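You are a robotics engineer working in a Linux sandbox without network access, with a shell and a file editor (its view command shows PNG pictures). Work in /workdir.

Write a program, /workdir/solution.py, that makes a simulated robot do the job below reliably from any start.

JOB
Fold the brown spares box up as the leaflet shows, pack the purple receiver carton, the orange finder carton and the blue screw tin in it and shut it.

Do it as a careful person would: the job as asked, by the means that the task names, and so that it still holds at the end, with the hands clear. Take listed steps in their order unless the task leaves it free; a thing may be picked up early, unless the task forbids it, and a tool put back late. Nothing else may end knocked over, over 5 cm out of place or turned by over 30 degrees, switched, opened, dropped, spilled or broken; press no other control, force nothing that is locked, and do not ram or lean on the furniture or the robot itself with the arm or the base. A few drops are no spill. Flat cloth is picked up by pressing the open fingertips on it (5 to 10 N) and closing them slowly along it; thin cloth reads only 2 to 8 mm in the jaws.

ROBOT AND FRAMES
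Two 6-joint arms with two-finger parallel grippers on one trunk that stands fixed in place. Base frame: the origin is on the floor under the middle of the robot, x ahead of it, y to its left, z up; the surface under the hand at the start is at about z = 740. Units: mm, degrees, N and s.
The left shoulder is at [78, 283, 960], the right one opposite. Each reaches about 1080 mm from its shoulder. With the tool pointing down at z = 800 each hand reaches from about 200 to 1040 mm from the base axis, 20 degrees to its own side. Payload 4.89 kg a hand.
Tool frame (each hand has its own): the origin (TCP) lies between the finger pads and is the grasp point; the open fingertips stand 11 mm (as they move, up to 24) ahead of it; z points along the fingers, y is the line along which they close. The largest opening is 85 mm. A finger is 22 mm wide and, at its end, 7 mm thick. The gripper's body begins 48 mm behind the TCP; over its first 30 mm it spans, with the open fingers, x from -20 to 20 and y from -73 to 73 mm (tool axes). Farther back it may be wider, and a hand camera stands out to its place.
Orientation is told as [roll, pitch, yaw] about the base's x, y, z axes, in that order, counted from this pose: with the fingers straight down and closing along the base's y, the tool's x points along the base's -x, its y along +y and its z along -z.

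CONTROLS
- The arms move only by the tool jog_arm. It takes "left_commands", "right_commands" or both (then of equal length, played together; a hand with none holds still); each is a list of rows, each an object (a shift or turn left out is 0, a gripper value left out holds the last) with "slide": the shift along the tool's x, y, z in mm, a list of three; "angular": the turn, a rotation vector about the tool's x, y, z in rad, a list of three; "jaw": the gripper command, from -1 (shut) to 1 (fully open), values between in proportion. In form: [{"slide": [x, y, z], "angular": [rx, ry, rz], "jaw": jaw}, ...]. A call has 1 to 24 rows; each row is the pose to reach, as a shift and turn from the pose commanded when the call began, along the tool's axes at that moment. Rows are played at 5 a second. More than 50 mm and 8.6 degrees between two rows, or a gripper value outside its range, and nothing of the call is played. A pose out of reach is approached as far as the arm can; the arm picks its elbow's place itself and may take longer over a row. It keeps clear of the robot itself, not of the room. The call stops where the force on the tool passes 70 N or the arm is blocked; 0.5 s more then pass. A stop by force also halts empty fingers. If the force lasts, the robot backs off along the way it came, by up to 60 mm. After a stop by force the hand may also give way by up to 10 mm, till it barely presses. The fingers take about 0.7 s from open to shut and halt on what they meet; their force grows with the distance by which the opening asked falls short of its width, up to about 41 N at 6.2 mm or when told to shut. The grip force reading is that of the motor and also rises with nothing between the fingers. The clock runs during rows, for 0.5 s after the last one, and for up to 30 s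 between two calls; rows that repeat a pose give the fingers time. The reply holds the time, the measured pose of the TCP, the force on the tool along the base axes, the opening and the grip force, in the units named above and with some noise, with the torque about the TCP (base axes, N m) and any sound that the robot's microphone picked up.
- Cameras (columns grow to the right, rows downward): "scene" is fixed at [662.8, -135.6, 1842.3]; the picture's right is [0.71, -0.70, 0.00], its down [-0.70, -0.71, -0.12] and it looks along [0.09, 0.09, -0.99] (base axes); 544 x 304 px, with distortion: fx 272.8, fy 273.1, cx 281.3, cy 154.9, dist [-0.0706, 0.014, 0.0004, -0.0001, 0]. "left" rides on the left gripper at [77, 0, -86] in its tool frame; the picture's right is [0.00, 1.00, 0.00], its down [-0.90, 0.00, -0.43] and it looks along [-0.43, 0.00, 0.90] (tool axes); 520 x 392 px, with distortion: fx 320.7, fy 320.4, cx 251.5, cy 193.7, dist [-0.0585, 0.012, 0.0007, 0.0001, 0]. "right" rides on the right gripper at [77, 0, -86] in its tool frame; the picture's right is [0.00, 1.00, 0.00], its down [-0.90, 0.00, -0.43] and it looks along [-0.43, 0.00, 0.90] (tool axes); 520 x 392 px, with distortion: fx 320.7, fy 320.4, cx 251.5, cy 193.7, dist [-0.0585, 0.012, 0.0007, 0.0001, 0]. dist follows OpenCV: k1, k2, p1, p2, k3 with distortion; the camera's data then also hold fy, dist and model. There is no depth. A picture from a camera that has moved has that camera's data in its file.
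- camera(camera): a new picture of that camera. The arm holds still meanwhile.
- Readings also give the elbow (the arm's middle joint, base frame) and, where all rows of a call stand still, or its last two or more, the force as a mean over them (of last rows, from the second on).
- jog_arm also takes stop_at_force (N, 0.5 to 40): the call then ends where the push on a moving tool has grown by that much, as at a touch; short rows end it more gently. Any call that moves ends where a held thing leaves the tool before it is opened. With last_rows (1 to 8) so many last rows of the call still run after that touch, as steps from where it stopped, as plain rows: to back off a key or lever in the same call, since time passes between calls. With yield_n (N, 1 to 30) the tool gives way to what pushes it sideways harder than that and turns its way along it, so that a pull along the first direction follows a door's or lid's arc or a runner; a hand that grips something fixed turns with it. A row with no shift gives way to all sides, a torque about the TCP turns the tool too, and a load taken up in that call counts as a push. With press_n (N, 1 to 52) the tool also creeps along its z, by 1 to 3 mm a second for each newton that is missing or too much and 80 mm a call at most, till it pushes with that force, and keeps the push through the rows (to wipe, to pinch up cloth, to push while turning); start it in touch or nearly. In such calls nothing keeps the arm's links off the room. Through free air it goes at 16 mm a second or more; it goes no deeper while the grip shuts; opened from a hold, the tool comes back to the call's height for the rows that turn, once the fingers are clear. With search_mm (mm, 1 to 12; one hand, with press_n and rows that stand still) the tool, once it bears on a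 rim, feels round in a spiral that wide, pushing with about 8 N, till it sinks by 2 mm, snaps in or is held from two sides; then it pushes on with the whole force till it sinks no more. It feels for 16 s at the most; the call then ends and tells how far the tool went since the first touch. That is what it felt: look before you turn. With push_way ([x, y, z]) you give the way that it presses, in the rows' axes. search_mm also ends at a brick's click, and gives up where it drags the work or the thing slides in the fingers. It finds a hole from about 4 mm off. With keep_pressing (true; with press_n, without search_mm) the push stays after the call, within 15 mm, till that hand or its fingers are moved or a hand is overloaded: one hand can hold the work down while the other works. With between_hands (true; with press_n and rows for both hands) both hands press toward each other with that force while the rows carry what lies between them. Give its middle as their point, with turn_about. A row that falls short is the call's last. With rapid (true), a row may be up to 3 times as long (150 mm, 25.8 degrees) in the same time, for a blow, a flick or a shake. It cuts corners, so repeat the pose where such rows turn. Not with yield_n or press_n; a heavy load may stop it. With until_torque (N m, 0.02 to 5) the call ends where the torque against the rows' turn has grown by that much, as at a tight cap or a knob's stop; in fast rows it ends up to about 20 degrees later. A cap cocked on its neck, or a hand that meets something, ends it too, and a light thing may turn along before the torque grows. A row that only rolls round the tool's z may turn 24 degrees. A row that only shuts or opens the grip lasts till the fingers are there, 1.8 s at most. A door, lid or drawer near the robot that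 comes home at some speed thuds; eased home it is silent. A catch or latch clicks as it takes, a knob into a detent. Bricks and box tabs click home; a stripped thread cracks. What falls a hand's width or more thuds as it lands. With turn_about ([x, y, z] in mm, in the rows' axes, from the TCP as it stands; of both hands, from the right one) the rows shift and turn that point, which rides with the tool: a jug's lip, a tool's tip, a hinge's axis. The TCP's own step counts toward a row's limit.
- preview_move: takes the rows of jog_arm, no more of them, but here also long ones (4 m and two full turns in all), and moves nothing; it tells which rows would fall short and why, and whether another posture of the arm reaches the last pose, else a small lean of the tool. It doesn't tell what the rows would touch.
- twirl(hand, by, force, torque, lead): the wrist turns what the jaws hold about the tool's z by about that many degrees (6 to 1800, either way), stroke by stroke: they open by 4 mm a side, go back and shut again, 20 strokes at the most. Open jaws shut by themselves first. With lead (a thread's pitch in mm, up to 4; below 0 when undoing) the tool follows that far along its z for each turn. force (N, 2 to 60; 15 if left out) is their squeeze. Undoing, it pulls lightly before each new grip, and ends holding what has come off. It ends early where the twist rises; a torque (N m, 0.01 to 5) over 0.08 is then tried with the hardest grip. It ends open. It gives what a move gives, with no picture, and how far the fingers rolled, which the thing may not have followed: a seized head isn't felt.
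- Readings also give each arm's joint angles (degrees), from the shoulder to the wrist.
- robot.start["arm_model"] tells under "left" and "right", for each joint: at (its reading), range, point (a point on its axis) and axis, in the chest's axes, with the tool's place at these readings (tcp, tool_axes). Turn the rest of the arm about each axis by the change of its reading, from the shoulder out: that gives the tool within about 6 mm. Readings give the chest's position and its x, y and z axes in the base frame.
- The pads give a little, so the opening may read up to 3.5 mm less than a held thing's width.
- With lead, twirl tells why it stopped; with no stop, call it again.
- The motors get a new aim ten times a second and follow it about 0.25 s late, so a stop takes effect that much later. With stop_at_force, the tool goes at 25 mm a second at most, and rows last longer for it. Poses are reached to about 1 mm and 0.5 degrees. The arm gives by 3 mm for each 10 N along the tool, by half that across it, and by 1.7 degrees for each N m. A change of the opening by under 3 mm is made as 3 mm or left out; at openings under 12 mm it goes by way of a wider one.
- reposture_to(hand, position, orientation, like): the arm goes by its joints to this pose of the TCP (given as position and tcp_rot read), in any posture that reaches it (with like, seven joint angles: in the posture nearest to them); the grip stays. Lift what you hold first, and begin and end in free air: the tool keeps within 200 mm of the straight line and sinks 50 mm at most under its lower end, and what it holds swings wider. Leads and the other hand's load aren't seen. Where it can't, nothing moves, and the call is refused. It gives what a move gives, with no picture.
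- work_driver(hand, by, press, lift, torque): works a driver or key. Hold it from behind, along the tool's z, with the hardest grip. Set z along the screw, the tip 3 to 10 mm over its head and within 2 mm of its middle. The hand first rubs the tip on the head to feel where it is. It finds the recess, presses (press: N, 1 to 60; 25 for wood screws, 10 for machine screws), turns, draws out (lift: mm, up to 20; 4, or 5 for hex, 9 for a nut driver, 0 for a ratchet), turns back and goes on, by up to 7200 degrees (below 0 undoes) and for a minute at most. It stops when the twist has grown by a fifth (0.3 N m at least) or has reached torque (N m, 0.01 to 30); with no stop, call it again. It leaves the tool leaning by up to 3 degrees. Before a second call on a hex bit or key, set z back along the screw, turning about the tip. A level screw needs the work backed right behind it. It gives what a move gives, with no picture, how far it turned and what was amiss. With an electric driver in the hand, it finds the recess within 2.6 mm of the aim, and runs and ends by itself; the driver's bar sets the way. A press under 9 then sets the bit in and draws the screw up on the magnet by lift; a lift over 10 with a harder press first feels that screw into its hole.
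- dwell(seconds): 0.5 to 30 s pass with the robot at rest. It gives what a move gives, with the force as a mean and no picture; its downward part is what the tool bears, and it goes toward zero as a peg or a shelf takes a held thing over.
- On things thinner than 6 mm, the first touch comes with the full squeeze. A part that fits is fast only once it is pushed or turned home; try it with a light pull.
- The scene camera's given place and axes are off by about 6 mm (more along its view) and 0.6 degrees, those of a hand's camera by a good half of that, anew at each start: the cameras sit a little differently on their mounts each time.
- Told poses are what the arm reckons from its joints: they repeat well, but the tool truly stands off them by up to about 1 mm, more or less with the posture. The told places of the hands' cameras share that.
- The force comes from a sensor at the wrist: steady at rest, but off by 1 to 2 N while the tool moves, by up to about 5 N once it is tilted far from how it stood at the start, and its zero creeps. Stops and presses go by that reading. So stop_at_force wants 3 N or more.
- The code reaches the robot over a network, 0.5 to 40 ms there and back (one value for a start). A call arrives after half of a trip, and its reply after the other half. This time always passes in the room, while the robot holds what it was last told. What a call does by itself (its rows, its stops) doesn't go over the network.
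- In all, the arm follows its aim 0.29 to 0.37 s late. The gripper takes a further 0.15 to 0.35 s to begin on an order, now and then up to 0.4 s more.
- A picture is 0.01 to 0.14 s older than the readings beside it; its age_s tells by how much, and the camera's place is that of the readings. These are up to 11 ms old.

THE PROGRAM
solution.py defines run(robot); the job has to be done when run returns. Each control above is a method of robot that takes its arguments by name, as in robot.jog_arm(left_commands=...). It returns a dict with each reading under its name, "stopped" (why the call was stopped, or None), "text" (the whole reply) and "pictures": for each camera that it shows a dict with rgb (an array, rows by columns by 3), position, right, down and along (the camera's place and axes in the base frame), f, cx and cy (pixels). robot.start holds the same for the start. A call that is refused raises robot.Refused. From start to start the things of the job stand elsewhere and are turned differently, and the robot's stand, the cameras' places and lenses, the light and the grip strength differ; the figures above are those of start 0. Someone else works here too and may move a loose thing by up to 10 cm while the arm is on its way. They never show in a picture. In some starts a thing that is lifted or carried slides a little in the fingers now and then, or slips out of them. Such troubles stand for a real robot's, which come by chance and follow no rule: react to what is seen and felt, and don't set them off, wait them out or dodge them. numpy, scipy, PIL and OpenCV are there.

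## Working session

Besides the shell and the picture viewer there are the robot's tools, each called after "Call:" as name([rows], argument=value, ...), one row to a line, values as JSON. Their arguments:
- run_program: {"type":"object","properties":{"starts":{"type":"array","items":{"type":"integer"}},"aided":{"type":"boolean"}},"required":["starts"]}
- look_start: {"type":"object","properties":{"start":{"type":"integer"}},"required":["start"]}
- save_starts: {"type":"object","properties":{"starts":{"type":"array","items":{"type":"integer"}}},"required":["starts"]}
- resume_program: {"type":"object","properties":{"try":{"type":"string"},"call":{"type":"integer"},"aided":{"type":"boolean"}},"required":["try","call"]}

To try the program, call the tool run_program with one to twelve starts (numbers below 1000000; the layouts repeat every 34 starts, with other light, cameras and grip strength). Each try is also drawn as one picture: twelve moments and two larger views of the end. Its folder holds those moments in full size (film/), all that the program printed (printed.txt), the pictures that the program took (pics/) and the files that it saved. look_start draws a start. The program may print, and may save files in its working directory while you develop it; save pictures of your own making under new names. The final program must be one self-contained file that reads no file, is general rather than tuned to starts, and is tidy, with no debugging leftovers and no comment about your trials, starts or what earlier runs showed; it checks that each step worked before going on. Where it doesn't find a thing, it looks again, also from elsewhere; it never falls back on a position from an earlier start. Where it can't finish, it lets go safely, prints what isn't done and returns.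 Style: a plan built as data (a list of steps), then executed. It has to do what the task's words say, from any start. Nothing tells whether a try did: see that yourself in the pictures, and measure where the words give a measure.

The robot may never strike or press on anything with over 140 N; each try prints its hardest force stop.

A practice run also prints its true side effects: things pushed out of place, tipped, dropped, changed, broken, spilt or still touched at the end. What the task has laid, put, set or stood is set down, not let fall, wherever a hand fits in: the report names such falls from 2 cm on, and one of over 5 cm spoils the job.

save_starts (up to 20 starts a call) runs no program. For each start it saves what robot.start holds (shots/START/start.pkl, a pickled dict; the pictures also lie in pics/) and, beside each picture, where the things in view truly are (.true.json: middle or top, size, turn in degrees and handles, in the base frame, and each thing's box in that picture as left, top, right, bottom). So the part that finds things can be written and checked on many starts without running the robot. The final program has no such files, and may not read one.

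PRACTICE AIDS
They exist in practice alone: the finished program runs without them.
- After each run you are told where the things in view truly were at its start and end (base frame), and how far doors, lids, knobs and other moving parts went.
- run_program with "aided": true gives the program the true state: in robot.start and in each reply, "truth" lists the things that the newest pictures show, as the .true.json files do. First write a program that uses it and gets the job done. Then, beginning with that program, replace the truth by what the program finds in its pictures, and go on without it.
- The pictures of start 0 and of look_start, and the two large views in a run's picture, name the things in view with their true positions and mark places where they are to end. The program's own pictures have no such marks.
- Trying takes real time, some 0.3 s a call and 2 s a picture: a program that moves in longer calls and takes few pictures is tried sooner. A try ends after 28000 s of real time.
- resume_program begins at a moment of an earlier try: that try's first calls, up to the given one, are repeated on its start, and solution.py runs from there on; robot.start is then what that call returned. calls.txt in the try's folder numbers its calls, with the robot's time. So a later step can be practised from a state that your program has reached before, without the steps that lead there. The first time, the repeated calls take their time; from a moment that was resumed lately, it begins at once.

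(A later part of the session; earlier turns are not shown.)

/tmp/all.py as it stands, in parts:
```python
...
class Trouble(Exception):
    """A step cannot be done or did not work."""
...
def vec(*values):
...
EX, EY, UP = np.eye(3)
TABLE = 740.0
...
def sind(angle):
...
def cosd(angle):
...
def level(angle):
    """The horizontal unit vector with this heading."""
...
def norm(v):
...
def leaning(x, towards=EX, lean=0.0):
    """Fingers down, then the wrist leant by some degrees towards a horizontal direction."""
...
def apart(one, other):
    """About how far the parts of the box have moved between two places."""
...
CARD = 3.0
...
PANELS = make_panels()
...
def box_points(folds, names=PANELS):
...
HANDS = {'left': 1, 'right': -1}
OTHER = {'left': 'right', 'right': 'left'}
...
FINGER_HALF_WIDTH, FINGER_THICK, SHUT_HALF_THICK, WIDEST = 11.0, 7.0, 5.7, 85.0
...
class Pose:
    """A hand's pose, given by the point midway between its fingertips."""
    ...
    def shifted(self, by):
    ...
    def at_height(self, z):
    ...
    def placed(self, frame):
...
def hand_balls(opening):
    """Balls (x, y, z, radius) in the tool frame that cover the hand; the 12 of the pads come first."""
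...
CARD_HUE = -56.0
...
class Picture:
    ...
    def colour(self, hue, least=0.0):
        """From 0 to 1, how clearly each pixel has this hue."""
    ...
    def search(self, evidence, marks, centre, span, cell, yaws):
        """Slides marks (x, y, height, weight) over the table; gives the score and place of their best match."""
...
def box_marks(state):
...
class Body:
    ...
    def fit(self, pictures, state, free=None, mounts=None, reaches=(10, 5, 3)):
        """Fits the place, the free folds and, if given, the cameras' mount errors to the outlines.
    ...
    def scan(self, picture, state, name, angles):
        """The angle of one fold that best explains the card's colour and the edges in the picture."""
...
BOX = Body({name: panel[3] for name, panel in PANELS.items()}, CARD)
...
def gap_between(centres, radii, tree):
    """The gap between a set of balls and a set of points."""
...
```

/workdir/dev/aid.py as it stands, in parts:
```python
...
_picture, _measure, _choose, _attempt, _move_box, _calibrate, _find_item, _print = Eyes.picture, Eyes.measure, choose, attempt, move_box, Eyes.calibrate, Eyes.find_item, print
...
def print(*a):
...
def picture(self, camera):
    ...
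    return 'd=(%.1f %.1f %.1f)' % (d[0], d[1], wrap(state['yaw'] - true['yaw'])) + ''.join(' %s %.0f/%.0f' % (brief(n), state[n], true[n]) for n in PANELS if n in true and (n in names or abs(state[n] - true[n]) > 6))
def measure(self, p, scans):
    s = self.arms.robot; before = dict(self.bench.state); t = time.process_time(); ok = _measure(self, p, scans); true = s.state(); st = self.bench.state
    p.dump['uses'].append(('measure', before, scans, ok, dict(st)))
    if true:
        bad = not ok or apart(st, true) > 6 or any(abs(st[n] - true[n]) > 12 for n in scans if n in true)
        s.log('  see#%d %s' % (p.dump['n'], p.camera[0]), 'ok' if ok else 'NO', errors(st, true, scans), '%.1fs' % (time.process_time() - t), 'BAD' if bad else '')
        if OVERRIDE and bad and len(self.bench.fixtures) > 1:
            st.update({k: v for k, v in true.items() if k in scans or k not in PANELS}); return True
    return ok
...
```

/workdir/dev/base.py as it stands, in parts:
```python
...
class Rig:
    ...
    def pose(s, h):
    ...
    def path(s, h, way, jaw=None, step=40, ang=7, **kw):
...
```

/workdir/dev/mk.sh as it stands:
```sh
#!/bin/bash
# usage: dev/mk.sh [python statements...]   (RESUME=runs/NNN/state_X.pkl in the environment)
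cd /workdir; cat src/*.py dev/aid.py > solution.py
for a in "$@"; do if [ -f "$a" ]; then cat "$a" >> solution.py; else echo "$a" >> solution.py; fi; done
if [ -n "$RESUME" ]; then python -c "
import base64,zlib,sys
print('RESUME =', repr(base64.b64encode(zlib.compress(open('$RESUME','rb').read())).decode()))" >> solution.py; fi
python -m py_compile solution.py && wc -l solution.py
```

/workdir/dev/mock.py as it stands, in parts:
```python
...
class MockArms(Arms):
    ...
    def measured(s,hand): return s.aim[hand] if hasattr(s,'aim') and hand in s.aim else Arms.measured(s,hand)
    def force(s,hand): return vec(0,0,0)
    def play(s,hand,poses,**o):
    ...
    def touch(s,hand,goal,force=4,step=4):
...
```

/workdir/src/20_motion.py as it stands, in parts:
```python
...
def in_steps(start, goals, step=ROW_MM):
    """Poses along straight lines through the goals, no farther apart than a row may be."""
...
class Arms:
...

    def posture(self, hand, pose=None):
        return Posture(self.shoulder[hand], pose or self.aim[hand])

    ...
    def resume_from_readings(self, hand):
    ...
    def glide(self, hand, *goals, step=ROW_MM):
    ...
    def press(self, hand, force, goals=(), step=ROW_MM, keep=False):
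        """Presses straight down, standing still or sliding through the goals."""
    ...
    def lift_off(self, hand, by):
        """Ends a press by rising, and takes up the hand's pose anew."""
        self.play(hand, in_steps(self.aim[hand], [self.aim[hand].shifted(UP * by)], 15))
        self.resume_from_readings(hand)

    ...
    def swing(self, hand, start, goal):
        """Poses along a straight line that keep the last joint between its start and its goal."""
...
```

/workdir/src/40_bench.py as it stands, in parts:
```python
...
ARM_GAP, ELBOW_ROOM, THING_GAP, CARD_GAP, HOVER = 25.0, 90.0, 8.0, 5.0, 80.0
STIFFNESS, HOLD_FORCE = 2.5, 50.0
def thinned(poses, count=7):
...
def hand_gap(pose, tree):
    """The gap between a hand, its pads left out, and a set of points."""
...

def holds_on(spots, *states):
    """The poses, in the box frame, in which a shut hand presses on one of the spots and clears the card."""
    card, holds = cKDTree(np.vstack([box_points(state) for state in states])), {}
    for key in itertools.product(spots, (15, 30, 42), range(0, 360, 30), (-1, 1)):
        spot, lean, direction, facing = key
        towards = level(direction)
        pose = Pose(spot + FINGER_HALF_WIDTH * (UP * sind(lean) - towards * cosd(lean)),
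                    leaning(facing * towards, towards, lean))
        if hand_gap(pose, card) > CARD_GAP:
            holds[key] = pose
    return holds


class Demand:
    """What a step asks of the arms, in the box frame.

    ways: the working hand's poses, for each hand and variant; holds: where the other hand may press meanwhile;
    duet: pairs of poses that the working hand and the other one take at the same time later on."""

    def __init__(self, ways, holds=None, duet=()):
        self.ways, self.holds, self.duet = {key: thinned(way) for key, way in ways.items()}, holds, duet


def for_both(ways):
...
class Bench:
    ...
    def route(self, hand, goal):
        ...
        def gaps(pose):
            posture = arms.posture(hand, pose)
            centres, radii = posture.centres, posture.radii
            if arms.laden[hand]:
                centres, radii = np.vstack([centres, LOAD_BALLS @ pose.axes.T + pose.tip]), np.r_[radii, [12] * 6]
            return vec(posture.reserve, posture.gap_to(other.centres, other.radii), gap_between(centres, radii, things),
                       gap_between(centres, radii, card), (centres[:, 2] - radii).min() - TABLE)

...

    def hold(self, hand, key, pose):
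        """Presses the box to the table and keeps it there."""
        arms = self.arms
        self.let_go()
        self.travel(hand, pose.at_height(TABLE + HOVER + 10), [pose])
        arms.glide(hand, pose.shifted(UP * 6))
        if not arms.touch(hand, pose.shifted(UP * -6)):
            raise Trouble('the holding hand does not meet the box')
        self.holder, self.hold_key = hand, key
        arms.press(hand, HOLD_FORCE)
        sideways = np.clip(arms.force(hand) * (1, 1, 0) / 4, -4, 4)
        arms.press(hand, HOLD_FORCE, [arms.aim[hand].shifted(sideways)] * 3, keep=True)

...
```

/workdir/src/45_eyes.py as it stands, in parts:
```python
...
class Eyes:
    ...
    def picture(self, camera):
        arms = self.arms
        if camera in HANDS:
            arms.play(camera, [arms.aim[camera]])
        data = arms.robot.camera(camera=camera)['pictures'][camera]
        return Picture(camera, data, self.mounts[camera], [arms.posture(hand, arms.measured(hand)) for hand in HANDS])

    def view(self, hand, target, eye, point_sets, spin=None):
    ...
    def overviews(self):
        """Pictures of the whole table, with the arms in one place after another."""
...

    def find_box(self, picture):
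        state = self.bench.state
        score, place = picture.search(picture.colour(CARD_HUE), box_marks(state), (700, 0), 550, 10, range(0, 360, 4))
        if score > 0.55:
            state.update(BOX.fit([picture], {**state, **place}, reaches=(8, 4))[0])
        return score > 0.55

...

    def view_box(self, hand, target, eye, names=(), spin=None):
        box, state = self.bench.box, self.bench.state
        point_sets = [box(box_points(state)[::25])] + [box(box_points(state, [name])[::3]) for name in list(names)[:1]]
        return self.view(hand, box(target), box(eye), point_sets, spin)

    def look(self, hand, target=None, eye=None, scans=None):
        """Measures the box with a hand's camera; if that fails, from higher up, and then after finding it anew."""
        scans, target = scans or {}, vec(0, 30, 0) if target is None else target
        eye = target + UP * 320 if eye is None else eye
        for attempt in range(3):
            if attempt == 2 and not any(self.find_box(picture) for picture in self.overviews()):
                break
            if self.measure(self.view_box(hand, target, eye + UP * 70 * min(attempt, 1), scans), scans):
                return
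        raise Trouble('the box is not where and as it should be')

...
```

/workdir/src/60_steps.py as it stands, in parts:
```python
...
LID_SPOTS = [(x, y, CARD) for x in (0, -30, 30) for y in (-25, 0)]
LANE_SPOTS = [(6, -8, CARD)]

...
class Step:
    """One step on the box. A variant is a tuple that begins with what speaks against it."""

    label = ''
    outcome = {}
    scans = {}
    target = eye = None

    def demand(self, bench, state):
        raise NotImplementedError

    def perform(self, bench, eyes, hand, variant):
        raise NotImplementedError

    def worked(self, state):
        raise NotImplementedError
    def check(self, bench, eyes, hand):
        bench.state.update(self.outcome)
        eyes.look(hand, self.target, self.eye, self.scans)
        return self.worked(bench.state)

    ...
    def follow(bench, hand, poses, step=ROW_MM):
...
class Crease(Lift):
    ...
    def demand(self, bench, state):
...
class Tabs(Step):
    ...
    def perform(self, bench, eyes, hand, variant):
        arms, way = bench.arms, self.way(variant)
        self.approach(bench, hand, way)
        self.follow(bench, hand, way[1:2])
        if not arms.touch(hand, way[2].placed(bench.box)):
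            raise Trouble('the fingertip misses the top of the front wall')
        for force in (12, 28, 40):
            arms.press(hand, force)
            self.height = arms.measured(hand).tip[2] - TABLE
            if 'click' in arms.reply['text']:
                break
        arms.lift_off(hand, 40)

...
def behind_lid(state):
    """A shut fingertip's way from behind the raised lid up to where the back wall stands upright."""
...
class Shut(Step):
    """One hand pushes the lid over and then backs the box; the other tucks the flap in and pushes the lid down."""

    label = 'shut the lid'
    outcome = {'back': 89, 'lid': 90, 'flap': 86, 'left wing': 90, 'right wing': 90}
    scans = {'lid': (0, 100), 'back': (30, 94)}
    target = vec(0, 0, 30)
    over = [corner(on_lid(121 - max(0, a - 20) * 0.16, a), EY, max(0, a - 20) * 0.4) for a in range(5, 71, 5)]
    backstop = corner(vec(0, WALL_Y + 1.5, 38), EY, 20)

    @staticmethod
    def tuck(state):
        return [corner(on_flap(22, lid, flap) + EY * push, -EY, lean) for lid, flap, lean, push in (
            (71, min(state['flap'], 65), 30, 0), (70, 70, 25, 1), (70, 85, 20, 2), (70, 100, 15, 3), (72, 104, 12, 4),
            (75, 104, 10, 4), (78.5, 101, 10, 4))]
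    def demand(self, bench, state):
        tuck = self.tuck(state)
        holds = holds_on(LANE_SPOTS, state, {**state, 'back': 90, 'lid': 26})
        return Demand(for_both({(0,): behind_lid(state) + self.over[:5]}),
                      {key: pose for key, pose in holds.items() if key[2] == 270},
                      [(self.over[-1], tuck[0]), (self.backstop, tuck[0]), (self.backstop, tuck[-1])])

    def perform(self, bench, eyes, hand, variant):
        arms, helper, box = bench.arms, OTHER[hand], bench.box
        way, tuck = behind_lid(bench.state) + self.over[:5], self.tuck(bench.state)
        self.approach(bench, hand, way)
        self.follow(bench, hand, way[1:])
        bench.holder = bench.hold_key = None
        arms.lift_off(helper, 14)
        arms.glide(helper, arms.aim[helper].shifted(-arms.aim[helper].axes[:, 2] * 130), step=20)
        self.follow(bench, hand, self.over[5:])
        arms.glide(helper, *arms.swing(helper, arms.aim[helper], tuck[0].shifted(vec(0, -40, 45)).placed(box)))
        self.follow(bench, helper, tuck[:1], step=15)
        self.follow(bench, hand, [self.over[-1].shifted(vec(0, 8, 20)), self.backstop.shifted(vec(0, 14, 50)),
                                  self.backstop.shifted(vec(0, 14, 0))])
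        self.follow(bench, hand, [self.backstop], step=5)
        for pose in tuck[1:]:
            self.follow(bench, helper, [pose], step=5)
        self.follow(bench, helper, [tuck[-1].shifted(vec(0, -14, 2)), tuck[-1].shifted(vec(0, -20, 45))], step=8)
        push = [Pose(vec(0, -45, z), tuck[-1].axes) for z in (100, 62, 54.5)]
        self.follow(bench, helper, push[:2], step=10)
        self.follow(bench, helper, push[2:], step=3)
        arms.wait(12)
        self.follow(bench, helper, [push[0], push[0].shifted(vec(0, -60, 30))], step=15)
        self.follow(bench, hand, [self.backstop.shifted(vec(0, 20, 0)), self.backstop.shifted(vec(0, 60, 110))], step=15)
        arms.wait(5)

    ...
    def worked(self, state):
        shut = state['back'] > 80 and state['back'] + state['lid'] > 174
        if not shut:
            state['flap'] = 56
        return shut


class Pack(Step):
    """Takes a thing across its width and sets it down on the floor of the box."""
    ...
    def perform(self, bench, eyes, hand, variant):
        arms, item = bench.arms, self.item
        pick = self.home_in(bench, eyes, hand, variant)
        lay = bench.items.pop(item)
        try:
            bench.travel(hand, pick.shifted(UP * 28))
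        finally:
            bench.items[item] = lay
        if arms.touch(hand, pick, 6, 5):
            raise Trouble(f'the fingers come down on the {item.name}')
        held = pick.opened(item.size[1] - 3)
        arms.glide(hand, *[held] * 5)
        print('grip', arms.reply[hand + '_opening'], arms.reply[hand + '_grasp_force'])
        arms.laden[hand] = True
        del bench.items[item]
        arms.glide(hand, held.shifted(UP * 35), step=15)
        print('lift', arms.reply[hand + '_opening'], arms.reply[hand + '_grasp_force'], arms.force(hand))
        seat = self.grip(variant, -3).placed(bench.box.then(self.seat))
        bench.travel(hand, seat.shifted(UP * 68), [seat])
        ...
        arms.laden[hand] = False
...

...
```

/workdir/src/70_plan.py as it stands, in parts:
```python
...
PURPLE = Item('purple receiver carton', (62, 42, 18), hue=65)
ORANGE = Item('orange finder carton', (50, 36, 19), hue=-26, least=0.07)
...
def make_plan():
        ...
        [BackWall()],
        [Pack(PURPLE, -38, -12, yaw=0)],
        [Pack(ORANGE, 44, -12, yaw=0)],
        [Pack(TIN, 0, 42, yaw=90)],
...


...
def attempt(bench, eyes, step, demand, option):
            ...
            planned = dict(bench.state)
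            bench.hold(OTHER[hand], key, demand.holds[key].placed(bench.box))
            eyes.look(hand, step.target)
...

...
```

View /tmp/leaf.png

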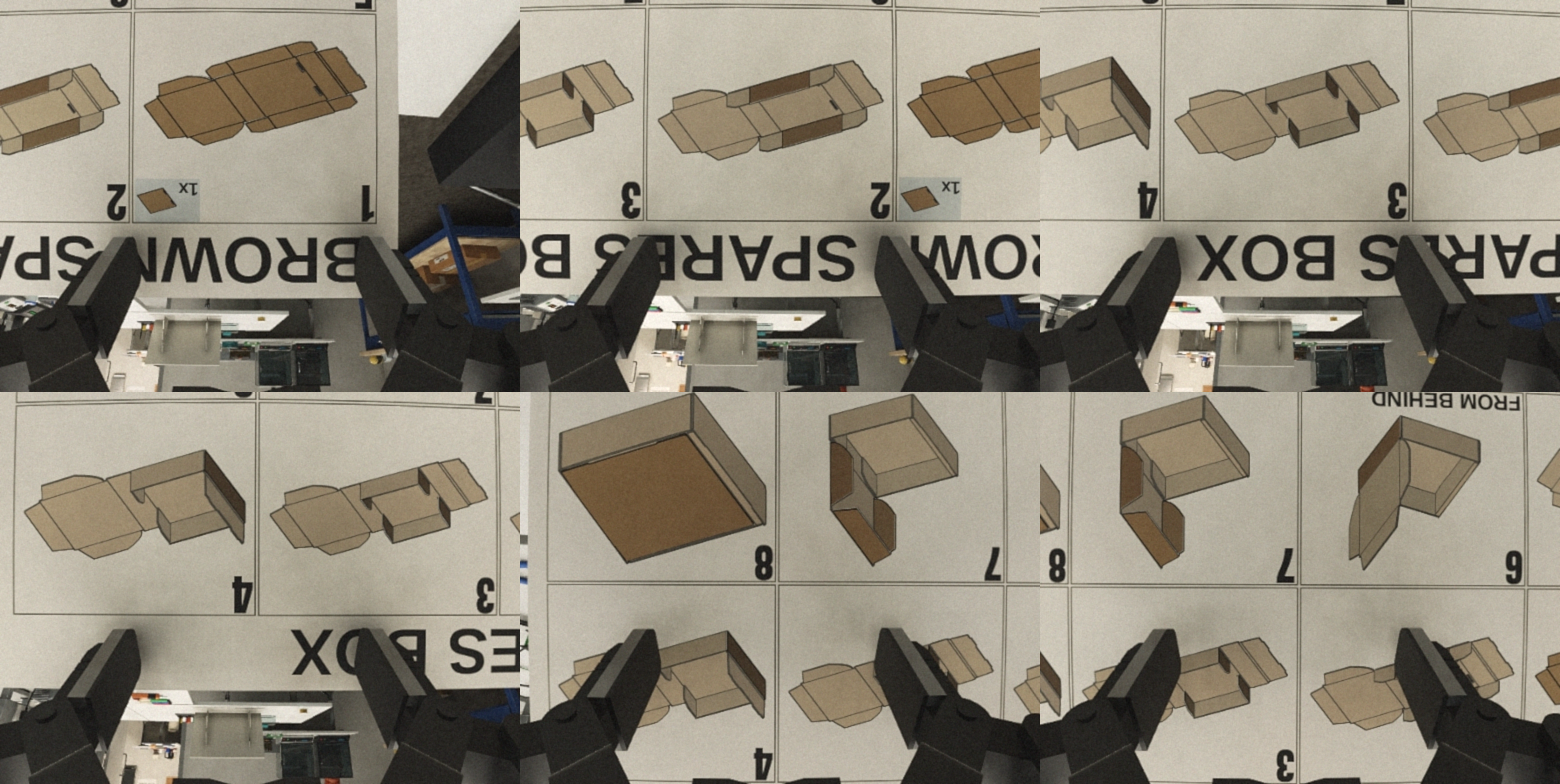

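```bash
cd /workdir && cat dev/off.py; cat dev/mock.py; cat dev/dry.py
```

```text
import glob,json,pickle,time,sys
def boot(upto='99'):
    g={}
    exec(compile(''.join(open(f).read() for f in sorted(glob.glob('/workdir/src/*.py')) if f.split('/')[-1][:2]<=upto),'/tmp/all.py','exec'),g)
    open('/tmp/all.py','w').write(''.join(open(f).read() for f in sorted(glob.glob('/workdir/src/*.py')) if f.split('/')[-1][:2]<=upto))
    g['np'].set_printoptions(precision=2,suppress=True,linewidth=200)
    return g
def truth(s):
    T={}
    for f in glob.glob(f'/workdir/shots/{s}/pics/*.true.json'):
        for t in json.load(open(f))['things']: T[t['name']]=t
    return T
def startof(s): return pickle.load(open(f'/workdir/shots/{s}/start.pkl','rb'))
import sys; sys.path.insert(0,'/workdir/dev')
from off import *
import traceback
G=boot(); globals().update(G)
class MockArms(Arms):
    rows=0; calls=0
    def measured(s,hand): return s.aim[hand] if hasattr(s,'aim') and hand in s.aim else Arms.measured(s,hand)
    def force(s,hand): return vec(0,0,0)
    def play(s,hand,poses,**o):
        for p in poses:
            q=s.posture(hand,p); ot=s.posture(OTHER[hand])
            if q.reserve<0 or abs(q.spin)>169.5: s.bad.add('reach %s %s'%(s.tag,hand))
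            if q.gap_to(ot.centres,ot.radii)<0: s.bad.add('arms %s'%s.tag)
        s.rows+=len(poses)+4*math.ceil(len(poses)/24); s.calls+=1; s.aim[hand]=poses[-1]; return True
    def touch(s,hand,goal,force=4,step=4):
        if force==6: s.aim[hand]=goal; return False
        s.aim[hand]=Pose((s.aim[hand].tip+goal.tip)/2,goal.axes,goal.opening); s.rows+=10; return True
    def wait(s,t): s.rows+=5*t
def go(n,verbose=False,hook=None):
    class R: Refused=KeyError
    r=R(); r.start=startof(n); T=truth(n); G['Arms']=MockArms
    b=Bench(r); a=b.arms; a.bad=set(); a.tag='survey'; e=Eyes(b,[PURPLE,ORANGE,TIN]); t0=time.time(); log=[]
    P=Picture('scene',r.start['pictures']['scene'],np.zeros(6),[a.posture(h) for h in HANDS])
    e.find_box(P); tb=T['brown spares box']
    # shift the camera so that the blank is where it truly is
    true=place_of(dict(x=tb['centre'][0],y=tb['centre'][1],yaw=tb['yaw'])); seen=b.box
    P.frame=true.then(Frame(seen.axes.T,-seen.axes.T@seen.origin)).then(P.frame); b.state.update(x=tb['centre'][0],y=tb['centre'][1],yaw=tb['yaw'])
    e.picture=lambda cam:(setattr(a,'pics',getattr(a,'pics',0)+1),None)[1]
    next(e.overviews()); e.find_leaflet(P); e.chart(P)
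    for it in e.items:
        t=T.get(it.name) or dict(centre=(880,-300),yaw=0); b.items[it]=dict(x=t['centre'][0],y=t['centre'][1],yaw=t['yaw'])
    for st in b.items.values(): e.clutter=e.clutter[np.linalg.norm(e.clutter-place_of(st).origin,axis=1)>60]
    b.fixtures['clutter']=np.vstack([e.clutter+UP*z for z in (5,30,55)])
    if hook: return hook(b,e,P,r)
    e.measure=lambda p,s:True
    e.find_item=lambda it,p,near=None,span=0: dict(b.items[it]) if it in b.items else dict(x=b.box.origin[0],y=b.box.origin[1],yaw=0)
    for it in e.items: it.body.fit=lambda ps,st,**k:(st,1)
    Lift.feel_edge=lambda s,b,h,p:(setattr(a,'rows',a.rows+45),a.aim.__setitem__(h,p.placed(b.box)),vec(0,0,0))[2]
    plan=make_plan()
    mb,at=MB,AT
    def move(b,e,steps):
        a.tag='move'; o=dict(b.state); t=time.time(); mb(b,e,steps); log.append('MOVE(%.0f,%.0f,%.0f;%.0fs)'%(*(b.state[k]-o[k] for k in ('x','y','yaw')),time.time()-t))
    def att(b,e,step,d,o):
        a.tag=getattr(step,'name',type(step).__name__); ok=at(b,e,step,d,o); log.append(''.join(w[0] for w in a.tag.split()).lower()+(o[1][0].upper())+('' if ok else '!')+(str(o[2])+str(o[3]) if verbose else '')); return ok
    G['move_box'],G['attempt']=move,att
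    G['print']=lambda *x:None if x[0].startswith(('done','grip','lift ')) or x[0]=='lift' else log.append('<'+x[0]+'>')
    try:
        for hand in HANDS:
            for y,spin in ((-30,-70),(60,0),(150,70)): e.view_box(hand,vec(0,60,0),vec(0,y,350),spin=spin)
        execute(b,e,plan); res='OK'
    except Trouble as t:
        res='FAIL '+str(t)
        if verbose: traceback.print_exc(limit=-6); G['B']=b
    print(n,'(%d %d %d)'%(*tb['centre'][:2],tb['yaw']),res,'sim%.0f cpu%.0f pics%d'%(a.rows/5,time.time()-t0,a.pics),' '.join(log),a.bad or '',flush=True)
MB,AT=move_box,attempt
if __name__=='__main__':
    for n in sys.argv[1:]: go(int(n.rstrip('v')),n.endswith('v'))
# runs solution.py against a crude stand-in robot, only to catch Python errors
import runpy,pickle,sys,os,copy,numpy as np,json,glob
from scipy.spatial.transform import Rotation as R
n=int(sys.argv[1]) if len(sys.argv)>1 else 19
os.makedirs('/tmp/dry',exist_ok=True); os.chdir('/tmp/dry'); os.system('rm -f *')
D=np.diag([-1.,1,-1])
class Robot:
    class Refused(Exception): pass
    def __init__(s):
        s.start=pickle.load(open(f'/workdir/shots/{n}/start.pkl','rb')); s.r=dict(s.start); s.k=0
        s.r['truth']=s.start['truth']=json.load(open(glob.glob(f'/workdir/shots/{n}/pics/*scene.true.json')[0]))['things']
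    def jog_arm(s,**kw):
        r=s.r=dict(s.r); s.k+=1
        if s.k>60: raise s.Refused('enough')
        for h in ('left','right'):
            if h+'_commands' in kw:
                row=kw[h+'_commands'][-1]; A=R.from_euler('xyz',r[h+'_tcp_rot'],degrees=True).as_matrix()@D
                r[h+'_position']=list(r[h+'_position']+A@row['slide']); r[h+'_tcp_rot']=list(R.from_matrix(A@R.from_rotvec(row['angular']).as_matrix()@D).as_euler('xyz',degrees=True))
                if 'jaw' in row: r[h+'_opening']=(row['jaw']+1)*42.5
        r['stopped']='touch' if 'stop_at_force' in kw else None; return r
    def dwell(s,seconds): return s.r
    def camera(s,camera): return {'pictures':s.start['pictures'],'truth':s.r['truth']}
runpy.run_path('/workdir/solution.py')['run'](Robot())
os.system('tail -n 4 log.txt | cut -c1-200; tail -n 1 trace.txt')
```

```bash
cd /workdir && cat src/*.py > /tmp/sol.py && cat > /tmp/t1.py <<'E'
import sys; sys.path.insert(0,'/tmp')
from sol import *
st=dict.fromkeys(PANELS,0.); st.update({'left side':90,'right side':90,'front':90,'top':90,'inner':90,'left wing':94,'right wing':94,'back':90,**{n:88 for n in PANELS if 'ear' in n}})
for flap in (45,65):
  for lean in (42,50,58):
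    for facing in (1,-1):
        t=-EY; pose=Pose(vec(0,-72.5,51)+11*(UP*sind(lean)-t*cosd(lean)),leaning(facing*t,t,lean))
        b=hand_balls(0); c=b[:,:3]@pose.axes.T+pose.tcp
        print(flap,lean,facing,[(l,round(gap_between(c,b[:,3],cKDTree(box_points({**st,'lid':l,'flap':flap},['lid','flap','left wing','right wing']))))) for l in range(35,71,5)], 'low',round((c[12:,2]-b[12:,3]).min()))
E
python /tmp/t1.py
```

```text
45 42 1 [(35, 44), (40, 37), (45, 33), (50, 30), (55, 15), (60, 0), (65, -7), (70, -3)] low 73
45 42 -1 [(35, 27), (40, 27), (45, 33), (50, 30), (55, 15), (60, 0), (65, -7), (70, -3)] low 81
45 50 1 [(35, 62), (40, 52), (45, 46), (50, 37), (55, 22), (60, 8), (65, 0), (70, -1)] low 54
45 50 -1 [(35, 44), (40, 40), (45, 41), (50, 37), (55, 22), (60, 8), (65, 0), (70, -1)] low 76
45 58 1 [(35, 79), (40, 68), (45, 59), (50, 44), (55, 29), (60, 15), (65, 6), (70, -4)] low 35
45 58 -1 [(35, 62), (40, 55), (45, 53), (50, 44), (55, 29), (60, 15), (65, 6), (70, -4)] low 62
65 42 1 [(35, 47), (40, 43), (45, 36), (50, 22), (55, 9), (60, 3), (65, -4), (70, 1)] low 73
65 42 -1 [(35, 36), (40, 39), (45, 36), (50, 22), (55, 9), (60, 3), (65, -4), (70, 1)] low 81
65 50 1 [(35, 63), (40, 57), (45, 43), (50, 29), (55, 17), (60, 10), (65, -3), (70, -1)] low 54
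65 50 -1 [(35, 51), (40, 50), (45, 43), (50, 29), (55, 17), (60, 10), (65, -3), (70, -1)] low 76
65 58 1 [(35, 79), (40, 65), (45, 51), (50, 37), (55, 25), (60, 14), (65, 1), (70, -1)] low 35
65 58 -1 [(35, 66), (40, 62), (45, 51), (50, 37), (55, 25), (60, 14), (65, 1), (70, -1)] low 62
```

```bash
cd /workdir && python - <<'E'
import re
def sub(f,a,b,n=1):
    s=open(f).read(); assert s.count(a)>=1,(f,a); open(f,'w').write(s.replace(a,b) if n==0 else s.replace(a,b,n))
# motion
sub('src/20_motion.py','''        self.play(hand, in_steps(self.aim[hand], [self.aim[hand].shifted(UP * by)], 15))
        self.resume_from_readings(hand)''','''        self.play(hand, in_steps(self.aim[hand], [self.aim[hand].shifted(UP * by)] * 3, 15))
        self.resume_from_readings(hand)''')
sub('src/20_motion.py','''    def posture(self, hand, pose=None):''','''    def grips(self, hand):
        """Whether there is something between the fingers."""
        return self.reply[hand + '_opening'] > 20 and self.reply[hand + '_grasp_force'] > 1.5

    def posture(self, hand, pose=None):''')
# bench
sub('src/40_bench.py','''    duet: pairs of poses that the working hand and the other one take at the same time later on."""

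    def __init__(self, ways, holds=None, duet=()):
        self.ways, self.holds, self.duet = {key: thinned(way) for key, way in ways.items()}, holds, duet''','''    force: how hard; duet: pairs of poses that the working hand and the other one take at the same time later on."""

    def __init__(self, ways, holds=None, force=HOLD_FORCE, duet=()):
        self.ways = {key: thinned(way) for key, way in ways.items()}
        self.holds, self.force, self.duet = holds, force, duet''')
sub('src/40_bench.py','def hold(self, hand, key, pose):','def hold(self, hand, key, pose, force):')
sub('src/40_bench.py','arms.press(hand, HOLD_FORCE','arms.press(hand, force',0)
sub('src/40_bench.py','''            if arms.laden[hand]:
                arms.touch(hand, arms.aim[hand].at_height(TABLE + 2))
                arms.laden[hand] = False
''','''            if arms.laden[hand] and arms.grips(hand):
                arms.touch(hand, arms.aim[hand].at_height(TABLE + 2))
            arms.laden[hand] = False
''')
sub('src/70_plan.py','demand.holds[key].placed(bench.box))','demand.holds[key].placed(bench.box), demand.force)')
sub('src/70_plan.py','Pack(PURPLE, -38, -12','Pack(PURPLE, -35, -12')
sub('src/70_plan.py','Pack(ORANGE, 44, -12','Pack(ORANGE, 39, -12')
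# eyes
sub('src/45_eyes.py','''        if camera in HANDS:
            arms.play(camera, [arms.aim[camera]])
''','''        if camera in HANDS:
            arms.play(camera, [arms.aim[camera]])
            if norm(arms.measured(camera).tcp - arms.aim[camera].tcp) > 1.5:
                arms.resume_from_readings(camera)
''')
s=open('src/45_eyes.py').read()
a=s.index('    def find_box(self, picture):'); b=s.index('    def view_box(')
s=s[:a]+'''    def find_box(self, picture, guesses=({},)):
        """Searches the whole table for the box, in each of the guessed shapes."""
        found = []
        for guess in guesses:
            state = {**self.bench.state, **guess}
            score, place = picture.search(picture.colour(CARD_HUE), box_marks(state), (700, 0), 550, 10, range(0, 360, 4))
            found.append((score, {**state, **place}))
        score, state = max(found, key=lambda result: result[0])
        if score > 0.55:
            self.bench.state.update(BOX.fit([picture], state, reaches=(8, 4))[0])
        return score > 0.55

    def measure(self, picture, scans, guesses=({},)):
        """Updates the box's place, and the folds named in scans, from a picture; tells whether the model fits it."""
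        results = []
        for guess in guesses:
            known = {**self.bench.state, **guess}
            _, place = picture.search(picture.colour(CARD_HUE), box_marks(known), (known['x'], known['y']), 140, 5,
                                      known['yaw'] + np.arange(-39, 40, 3))
            free = {name: 10 if name in scans else 1.5 for name in PANELS if name in scans or known[name]}
            starts = [BOX.fit([picture], state, reaches=(12,))[0] for state in (known, {**known, **place})]
            for state in starts[:1 if apart(*starts) < 3 else 2]:
                for name, (low, high) in scans.items():
                    state[name] = BOX.scan(picture, state, name, np.arange(low, high + 1, 2.0))
                results.append(BOX.fit([picture], state, free, reaches=(6, 3)))
        state, match = max(results, key=lambda result: result[1])
        if match > 0.55:
            self.bench.state.update(state)
        return match > 0.55

'''+s[b:]
s=s.replace('def look(self, hand, target=None, eye=None, scans=None):','def look(self, hand, target=None, eye=None, scans=None, guesses=({},)):')
s=s.replace('any(self.find_box(picture) for picture in self.overviews())','any(self.find_box(picture, guesses) for picture in self.overviews())')
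s=s.replace('min(attempt, 1), scans), scans):','min(attempt, 1), scans), scans, guesses):')
open('src/45_eyes.py','w').write(s)
sub('dev/aid.py','def measure(self, p, scans):','def measure(self, p, scans, guesses=({},)):')
sub('dev/aid.py','ok = _measure(self, p, scans);','ok = _measure(self, p, scans, guesses);')
sub('dev/aid.py',"('measure', before, scans, ok, dict(st))","('measure', before, scans, ok, dict(st), guesses)")
sub('dev/mock.py','e.measure=lambda p,s:True','e.measure=lambda p,s,g=None:True')
sub('dev/mock.py',"    def force(s,hand): return vec(0,0,0)","    def force(s,hand): return vec(0,0,0)\n    def grips(s,hand): return True")
# steps
sub('src/60_steps.py','LANE_SPOTS = [(6, -8, CARD)]','RIM_SPOT = (0, -72.5, 51)')
sub('src/60_steps.py','''    outcome = {}
    scans = {}
''','''    outcome = {}
    mishaps = []
    scans = {}
''')
sub('src/60_steps.py','''        eyes.look(hand, self.target, self.eye, self.scans)
''','''        eyes.look(hand, self.target, self.eye, self.scans, [self.outcome] + self.mishaps)
''')
sub('src/60_steps.py','''    scans = {'lid': (0, 100), 'back': (30, 94)}
''','''    mishaps = [{'back': back, 'lid': lid, 'flap': 56} for back, lid in ((45, 10), (55, 35), (80, 60))]
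    scans = {'lid': (0, 100), 'back': (20, 94)}
''')
sub('src/60_steps.py','''        holds = holds_on(LANE_SPOTS, state, {**state, 'back': 90, 'lid': 26})
        return Demand(for_both({(0,): behind_lid(state) + self.over[:5]}),
                      {key: pose for key, pose in holds.items() if key[2] == 270},
''','''        key = RIM_SPOT, 45, 270, 1
        return Demand(for_both({(0,): behind_lid(state) + self.over[:10]}), {key: holding_pose(*key)}, 20,
''')
sub('src/60_steps.py','self.over[:5], self.tuck','self.over[:10], self.tuck')
sub('src/60_steps.py','''        arms.lift_off(helper, 14)
        arms.glide(helper, arms.aim[helper].shifted(-arms.aim[helper].axes[:, 2] * 130), step=20)
        self.follow(bench, hand, self.over[5:])
        arms.glide(helper, *arms.swing(helper, arms.aim[helper], tuck[0].shifted(vec(0, -40, 45)).placed(box)))
        self.follow(bench, helper, tuck[:1], step=15)
''','''        arms.lift_off(helper, 16)
        self.follow(bench, helper, [tuck[0].shifted(vec(0, -50, 0)), tuck[0].shifted(vec(0, -45, 35))], step=25)
        self.follow(bench, hand, self.over[10:])
        self.follow(bench, helper, tuck[:1], step=15)
''')
sub('src/60_steps.py','arms, helper, box = bench.arms, OTHER[hand], bench.box','arms, helper = bench.arms, OTHER[hand]')
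sub('src/60_steps.py','''        shut = state['back'] > 80 and state['back'] + state['lid'] > 174
        if not shut:
            state['flap'] = 56
        return shut
''','''        return state['back'] > 80 and state['back'] + state['lid'] > 174
''')
sub('src/40_bench.py','''def holds_on(spots, *states):''','''def holding_pose(spot, lean, direction, facing):
    """A shut fingertip with its corner on the spot, leaning in that direction."""
    towards = level(direction)
    return Pose(spot + FINGER_HALF_WIDTH * (UP * sind(lean) - towards * cosd(lean)),
                leaning(facing * towards, towards, lean))


def holds_on(spots, *states):''')
sub('src/40_bench.py','''    card, holds = cKDTree(np.vstack([box_points(state) for state in states])), {}
    for key in itertools.product(spots, (15, 30, 42), range(0, 360, 30), (-1, 1)):
        spot, lean, direction, facing = key
        towards = level(direction)
        pose = Pose(spot + FINGER_HALF_WIDTH * (UP * sind(lean) - towards * cosd(lean)),
                    leaning(facing * towards, towards, lean))
        if hand_gap(pose, card) > CARD_GAP:
            holds[key] = pose
    return holds
''','''    card = cKDTree(np.vstack([box_points(state) for state in states]))
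    holds = {key: holding_pose(*key) for key in itertools.product(spots, (15, 30, 42), range(0, 360, 30), (-1, 1))}
    return {key: pose for key, pose in holds.items() if hand_gap(pose, card) > CARD_GAP}
''')
sub('src/60_steps.py','''        print('grip', arms.reply[hand + '_opening'], arms.reply[hand + '_grasp_force'])
''','''        if not arms.grips(hand):
            raise Trouble(f'the fingers do not find the {item.name}')
''')
sub('src/60_steps.py','''        print('lift', arms.reply[hand + '_opening'], arms.reply[hand + '_grasp_force'], arms.force(hand))
''','')
E
RESUME=runs/051_start19/state_466.pkl dev/mk.sh "OVERRIDE=True; ATTEMPTS=2" && export OMP_NUM_THREADS=1 OPENBLAS_NUM_THREADS=1 && python dev/mock.py 19 2 3
```

```text
1898 solution.py
19 (778 56 178) OK sim800 cpu14 pics41 rsL MOVE(0,-180,-15;4s) lsR lbeR rfeL rbeR MOVE(-30,90,15;1s) lfeL fL iL tR fR lwR rwR rR bR pL pL pR sR 
2 (595 -55 -85) OK sim766 cpu12 pics41 rsR lsL lbeL lfeL rbeR rfeR fR iR tR lwL rwR MOVE(-30,0,-15;1s) fR rR bR pL pR pR sR {'arms FrontWall', 'arms BackWall', 'arms Tabs', 'arms Pack'}
3 (786 7 -161) OK sim818 cpu14 pics42 rsR MOVE(-30,60,0;2s) lsL lfeL rbeR rfeL MOVE(0,60,15;1s) lbeL fL iL tL rwR MOVE(-30,0,-30;1s) fR lwR rR bR pL pL pR sR {'arms FrontWall'}
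```

Call:
resume_program(try="051_start19", call=466, aided=true)

```text
start 19: the program ran to its end; ended at 945 s after 45 calls; force stops 0; side effects: none; picture: runs/052_start19/film.png
truly, at the start (base frame, mm): brown spares box middle [778.0, 56.0, 741.0], turned 178.0 degrees; purple receiver carton middle [867.0, 408.0, 749.0], turned 27.0 degrees; brown spares box inside top [778.0, 54.0, 743.0], turned 178.0 degrees; orange finder carton middle [685.0, 304.0, 749.0], turned 140.0 degrees; blue screw tin middle [878.0, -311.0, 749.0], turned 46.0 degrees; brown spares box right lid wing middle [672.0, -140.0, 741.0], turned to 0.0 degrees (shut 90.0, open 0.0); brown spares box right back ear middle [665.0, -41.0, 741.0], turned to 0.0 degrees (shut 90.0, open 0.0); brown spares box lid middle [772.0, -140.0, 741.0], turned to 0.0 degrees (shut 90.0, open 0.0); brown spares box right side middle [668.0, 59.0, 741.0], turned to 0.0 degrees (shut 90.0, open 0.0); brown spares box back wall middle [775.0, -45.0, 741.0], turned to -0.0 degrees (shut 90.0, open 0.0); brown spares box lid flap middle [769.0, -231.0, 741.0], turned to 0.0 degrees (shut 90.0, open 0.0); brown spares box right front ear middle [671.0, 162.0, 741.0], turned to -0.0 degrees (shut 90.0, open 0.0); brown spares box inner wall middle [783.0, 211.0, 741.0], turned to 0.0 degrees (shut 90.0, open 0.0); brown spares box left lid wing middle [872.0, -147.0, 741.0], turned to 0.0 degrees (shut 90.0, open 0.0)
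truly, at the end (base frame, mm): brown spares box middle [741.0, 43.0, 741.0], turned -178.0 degrees; purple receiver carton middle [782.0, 57.0, 752.0], turned 2.0 degrees; brown spares box inside top [741.0, 41.0, 743.0], turned -178.0 degrees; orange finder carton middle [695.0, 54.0, 752.0], turned 2.0 degrees; blue screw tin middle [740.0, 4.0, 752.0], turned 76.0 degrees; brown spares box wall top middle [739.0, 117.0, 789.0], turned to 93.6 degrees (shut 90.0, open 0.0); brown spares box front wall middle [738.0, 120.0, 766.0], turned to 89.4 degrees (shut 90.0, open 0.0); brown spares box inner wall middle [739.0, 113.0, 765.0], turned to 85.5 degrees (shut 90.0, open 0.0); brown spares box right side middle [655.0, 40.0, 766.0], turned to 89.8 degrees (shut 90.0, open 0.0); brown spares box left side middle [828.0, 46.0, 766.0], turned to 89.8 degrees (shut 90.0, open 0.0); brown spares box lid flap middle [744.0, -48.0, 929.0], turned to 58.5 degrees (shut 90.0, open 0.0); brown spares box right back ear middle [684.0, -34.0, 766.0], turned to 86.5 degrees (shut 90.0, open 0.0); brown spares box left back ear middle [803.0, -30.0, 766.0], turned to 86.5 degrees (shut 90.0, open 0.0); brown spares box right lid wing middle [662.0, -50.0, 851.0], turned to 89.5 degrees (shut 90.0, open 0.0); brown spares box left lid wing middle [824.0, -45.0, 851.0], turned to 95.8 degrees (shut 90.0, open 0.0); brown spares box lid middle [745.0, -66.0, 848.0], turned to 44.1 degrees (shut 90.0, open 0.0)
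truly, parts that move: brown spares box right lid wing turns from 90 (shut) to 0 (open) degrees: 0 at the start, 0 to 98.1 on the way, 89.5 at the end; brown spares box right back ear turns from 90 (shut) to 0 (open) degrees: 0 at the start, 0 to 90 on the way, 86.5 at the end; brown spares box lid turns from 90 (shut) to 0 (open) degrees: 0 at the start, -0.3 to 79.5 on the way, 44.1 at the end; brown spares box right side turns from 90 (shut) to 0 (open) degrees: 0 at the start, 0 to 90.2 on the way, 89.8 at the end; brown spares box back wall turns from 90 (shut) to 0 (open) degrees: -0 at the start, -0.1 to 90.5 on the way, 46.5 at the end; brown spares box lid flap turns from 90 (shut) to 0 (open) degrees: 0 at the start, 0 to 104.2 on the way, 58.5 at the end; brown spares box right front ear turns from 90 (shut) to 0 (open) degrees: -0 at the start, -0 to -0 on the way, -0 at the end; brown spares box inner wall turns from 90 (shut) to 0 (open) degrees: 0 at the start, 0 to 87.7 on the way, 85.5 at the end
```

```bash
cd /workdir; cat runs/052_start19/log.txt; cat runs/052_start19/trace.txt
```

```text
[466 847s] shut the lid ('right', (0,), ((0, -72.5, 51), 45, 270, 1))
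  see#0 r ok d=(1.5 1.3 0.2) top 85/91 0.2s 
  see#1 r ok d=(2.0 0.6 0.2) top 84/95 back 86/86 lid 78/79 2.2s 
  -> False back=86 lid=79 flap=89 lw=96 rw=90
[500 922s] shut the lid ('right', (0,), ((0, -72.5, 51), 45, 270, 1))
  see#2 r ok d=(1.4 1.0 0.1) top 83/94 0.2s 
  -> False back=46 lid=44 flap=58 lw=96 rw=90
Stopped: cannot shut the lid. Not done: shut the lid
end: 511 calls 945s cpu 4s back=46 flap=58 front=89 inner=86 lbe=86 ls=90 lw=96 lid=44 rbe=86 rs=90 rw=90 top=94
467 850s L14 tip[  0.4 -64.2  89.7] F[ 0.3 -0.5  0.6] op0.0/18  back=37 flap=58 front=89 inner=88 lbe=85 ls=89 lw=98 rbe=85 rs=89 rw=90 top=91
468 851s L1 tip[  0.4 -64.1  64.6] F[-0.6  0.3  1.7] op0.0/18  
469 853s L3 tip[ -0.4 -64.4  59.1] F[-0.3 -0.5  2.3] op0.0/14 stop_=4.0 STOP 
470 855s L8 tip[ -0.6 -64.6  58.7] F[ 4.4 -0.3 17.5] op0.0/14 press=20  
471 856s L3 tip[ -0.6 -64.7  58.7] F[ 2.1  0.  19.5] op0.0/14 press=20 keep_=True  
472 858s L0 tip[ -0.6 -64.6  58.7] F[ 2.   0.5 19.4] op0.0/15 R1 tip[ 48.5  -0.7 294.5] F[-0.3 -0.7  0.1] op0.0/19  
473 859s L0 tip[ -0.6 -64.6  58.7] F[ 1.8  0.2 19.4] op0.0/14 R1 tip[ 48.6  -0.7 294.5] F[-0.2 -0.2  0.2] op0.0/19  
475 864s L0 tip[ -0.4 -65.1  58.7] F[ 2.2 -0.  20.2] op0.0/14 R24 tip[  0.9 253.4 159.9] F[-0.3  0.3  0.3] op0.0/19  
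476 865s L0 tip[ -0.4 -65.1  58.7] F[ 1.8 -0.4 20. ] op0.0/14 R1 tip[  0.3 253.8 125.6] F[-0.2  0.1  0.5] op0.0/20  
477 870s L0 tip[ -0.5 -65.2  58.7] F[ 1.8 -0.1 19.5] op0.0/14 R21 tip[  0.4   0.3 122.7] F[-0.4  1.   1.2] op0.0/14  back=90 lid=49 rbe=90
478 872s L4 tip[  0.8 -64.9  66.4] F[-0.6 -0.6  1.1] op0.0/18  
479 873s L5 tip[   0.4 -131.9  112.5] F[ 0.2 -0.8 -0.3] op0.0/18  
480 874s R4 tip[  0.2 -17.1  85.1] F[0.8 1.4 1.4] op0.0/14  lid=69
481 876s L4 tip[  0.3 -87.   78.5] F[-0.3 -1.7  1.3] op0.0/14  flap=65 lid=70
482 878s R6 tip[ -0.5 103.6  34. ] F[0.6 0.7 1.2] op0.0/19  lbe=90
483 879s R3 tip[ 0.2 89.3 33.8] F[0.2 0.7 0.9] op0.0/19  lid=69
484 880s L1 tip[  0.2 -83.3  77.9] F[-0.5 -2.3  1.4] op0.0/14  back=89 flap=71 lid=70
485 881s L2 tip[ -0.2 -77.8  76.1] F[ 0.1 -2.5  1.5] op0.0/14  back=88 flap=84
486 882s L2 tip[  0.1 -71.8  74.6] F[-1.1 -3.   1.8] op0.0/14  flap=100 lbe=89 lid=71 rbe=89
487 883s L1 tip[ -0.4 -70.8  70.8] F[-0.6 -3.5  1.6] op0.0/14  back=87 flap=103 lid=73
488 884s L2 tip[  0.1 -71.5  62.7] F[ 0.8 -2.1  1.5] op0.0/14  flap=104 lid=76
489 885s L2 tip[ -0.  -73.5  54.4] F[ 0.1 -2.4  1.5] op0.0/14  flap=101 lid=80
490 887s L8 tip[  0.  -92.2  99. ] F[-0.4  0.1  0.2] op0.0/18  back=86 flap=89 lid=79
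491 889s L9 tip[ -0.3 -45.2  88.6] F[13.6 -3.5 52.4] op0.0/14  inner=85 rs=90 top=95
492 891s L3 tip[ -0.4 -45.2  88.5] F[17.9 -4.  67.3] op0.0/15  
493 903s L0 tip[ -0.7 -45.1  88.5] F[17.4 -3.9 67. ] op0.0/14 R0 tip[ 1.1 89.1 34.9] F[-0.1  1.2  0.8] op0.0/14 secon=12  lw=96
494 906s L9 tip[   0.2 -105.3  129.8] F[-0.2  0.3  0.1] op0.0/18  
495 908s R10 tip[  0.1 149.1 143.6] F[0.  0.4 1. ] op0.0/19  
496 914s L0 tip[   0.1 -105.3  129.8] F[-0.5  0.6 -0.1] op0.0/18 R0 tip[  0.1 148.8 143.5] F[-0.1  0.6  0.9] op0.0/19 secon=5  
497 917s L11 tip[ 279.9 -428.6  198.9] F[-1.   0.2  0. ] op0.0/18  ls=90
498 920s R8 tip[125.2 -61.  206.9] F[-0.9 -1.2 -0.2] op0.0/20  
499 922s R1 tip[125.5 -62.  206.9] F[-1.  -1.2 -0.1] op0.0/20  
501 928s R18 tip[226.  353.3 200.7] F[-0.2  0.3 -0.1] op0.0/19  
502 931s L12 tip[  0.7 -65.1  90.3] F[ 0.1 -0.3  0.6] op0.0/18  
503 932s L1 tip[  0.1 -65.   64.6] F[-0.3 -1.1  2.2] op0.0/18  top=94
504 934s L3 tip[  0.2 -65.5  53.3] F[ 0.3 -1.2  1.6] op0.0/18 stop_=4.0 STOP 
505 936s L8 tip[ -1.5 -67.9  49.1] F[ 1.2 -5.  14.9] op0.0/14 press=20  flap=90 front=90
506 937s L3 tip[ -1.6 -68.6  48.5] F[ 0.9 -6.3 18.7] op0.0/14 press=20 keep_=True  
507 941s L0 tip[ -1.6 -69.2  46.7] F[-0.1 -6.6 17.6] op0.0/14 R17 tip[ 24.4 -42.3 223.5] F[-0.9 -0.1 -0.5] op0.0/20  
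508 942s L0 tip[ -1.4 -69.6  46. ] F[ 0.8 -6.6 18.4] op0.0/14 R1 tip[ 24.8 -42.2 224. ] F[-0.6 -0.  -0.5] op0.0/19  
510 944s L4 tip[  1.9 -78.4  67.4] F[ 0.3 -0.9  0.1] op0.0/18  back=46 flap=58 front=89 inner=86 lbe=86 lid=44 rbe=86
511 945s L1 tip[  2.1 -78.5  89.9] F[-0.3 -0.8 -0.4] op0.0/18  
```

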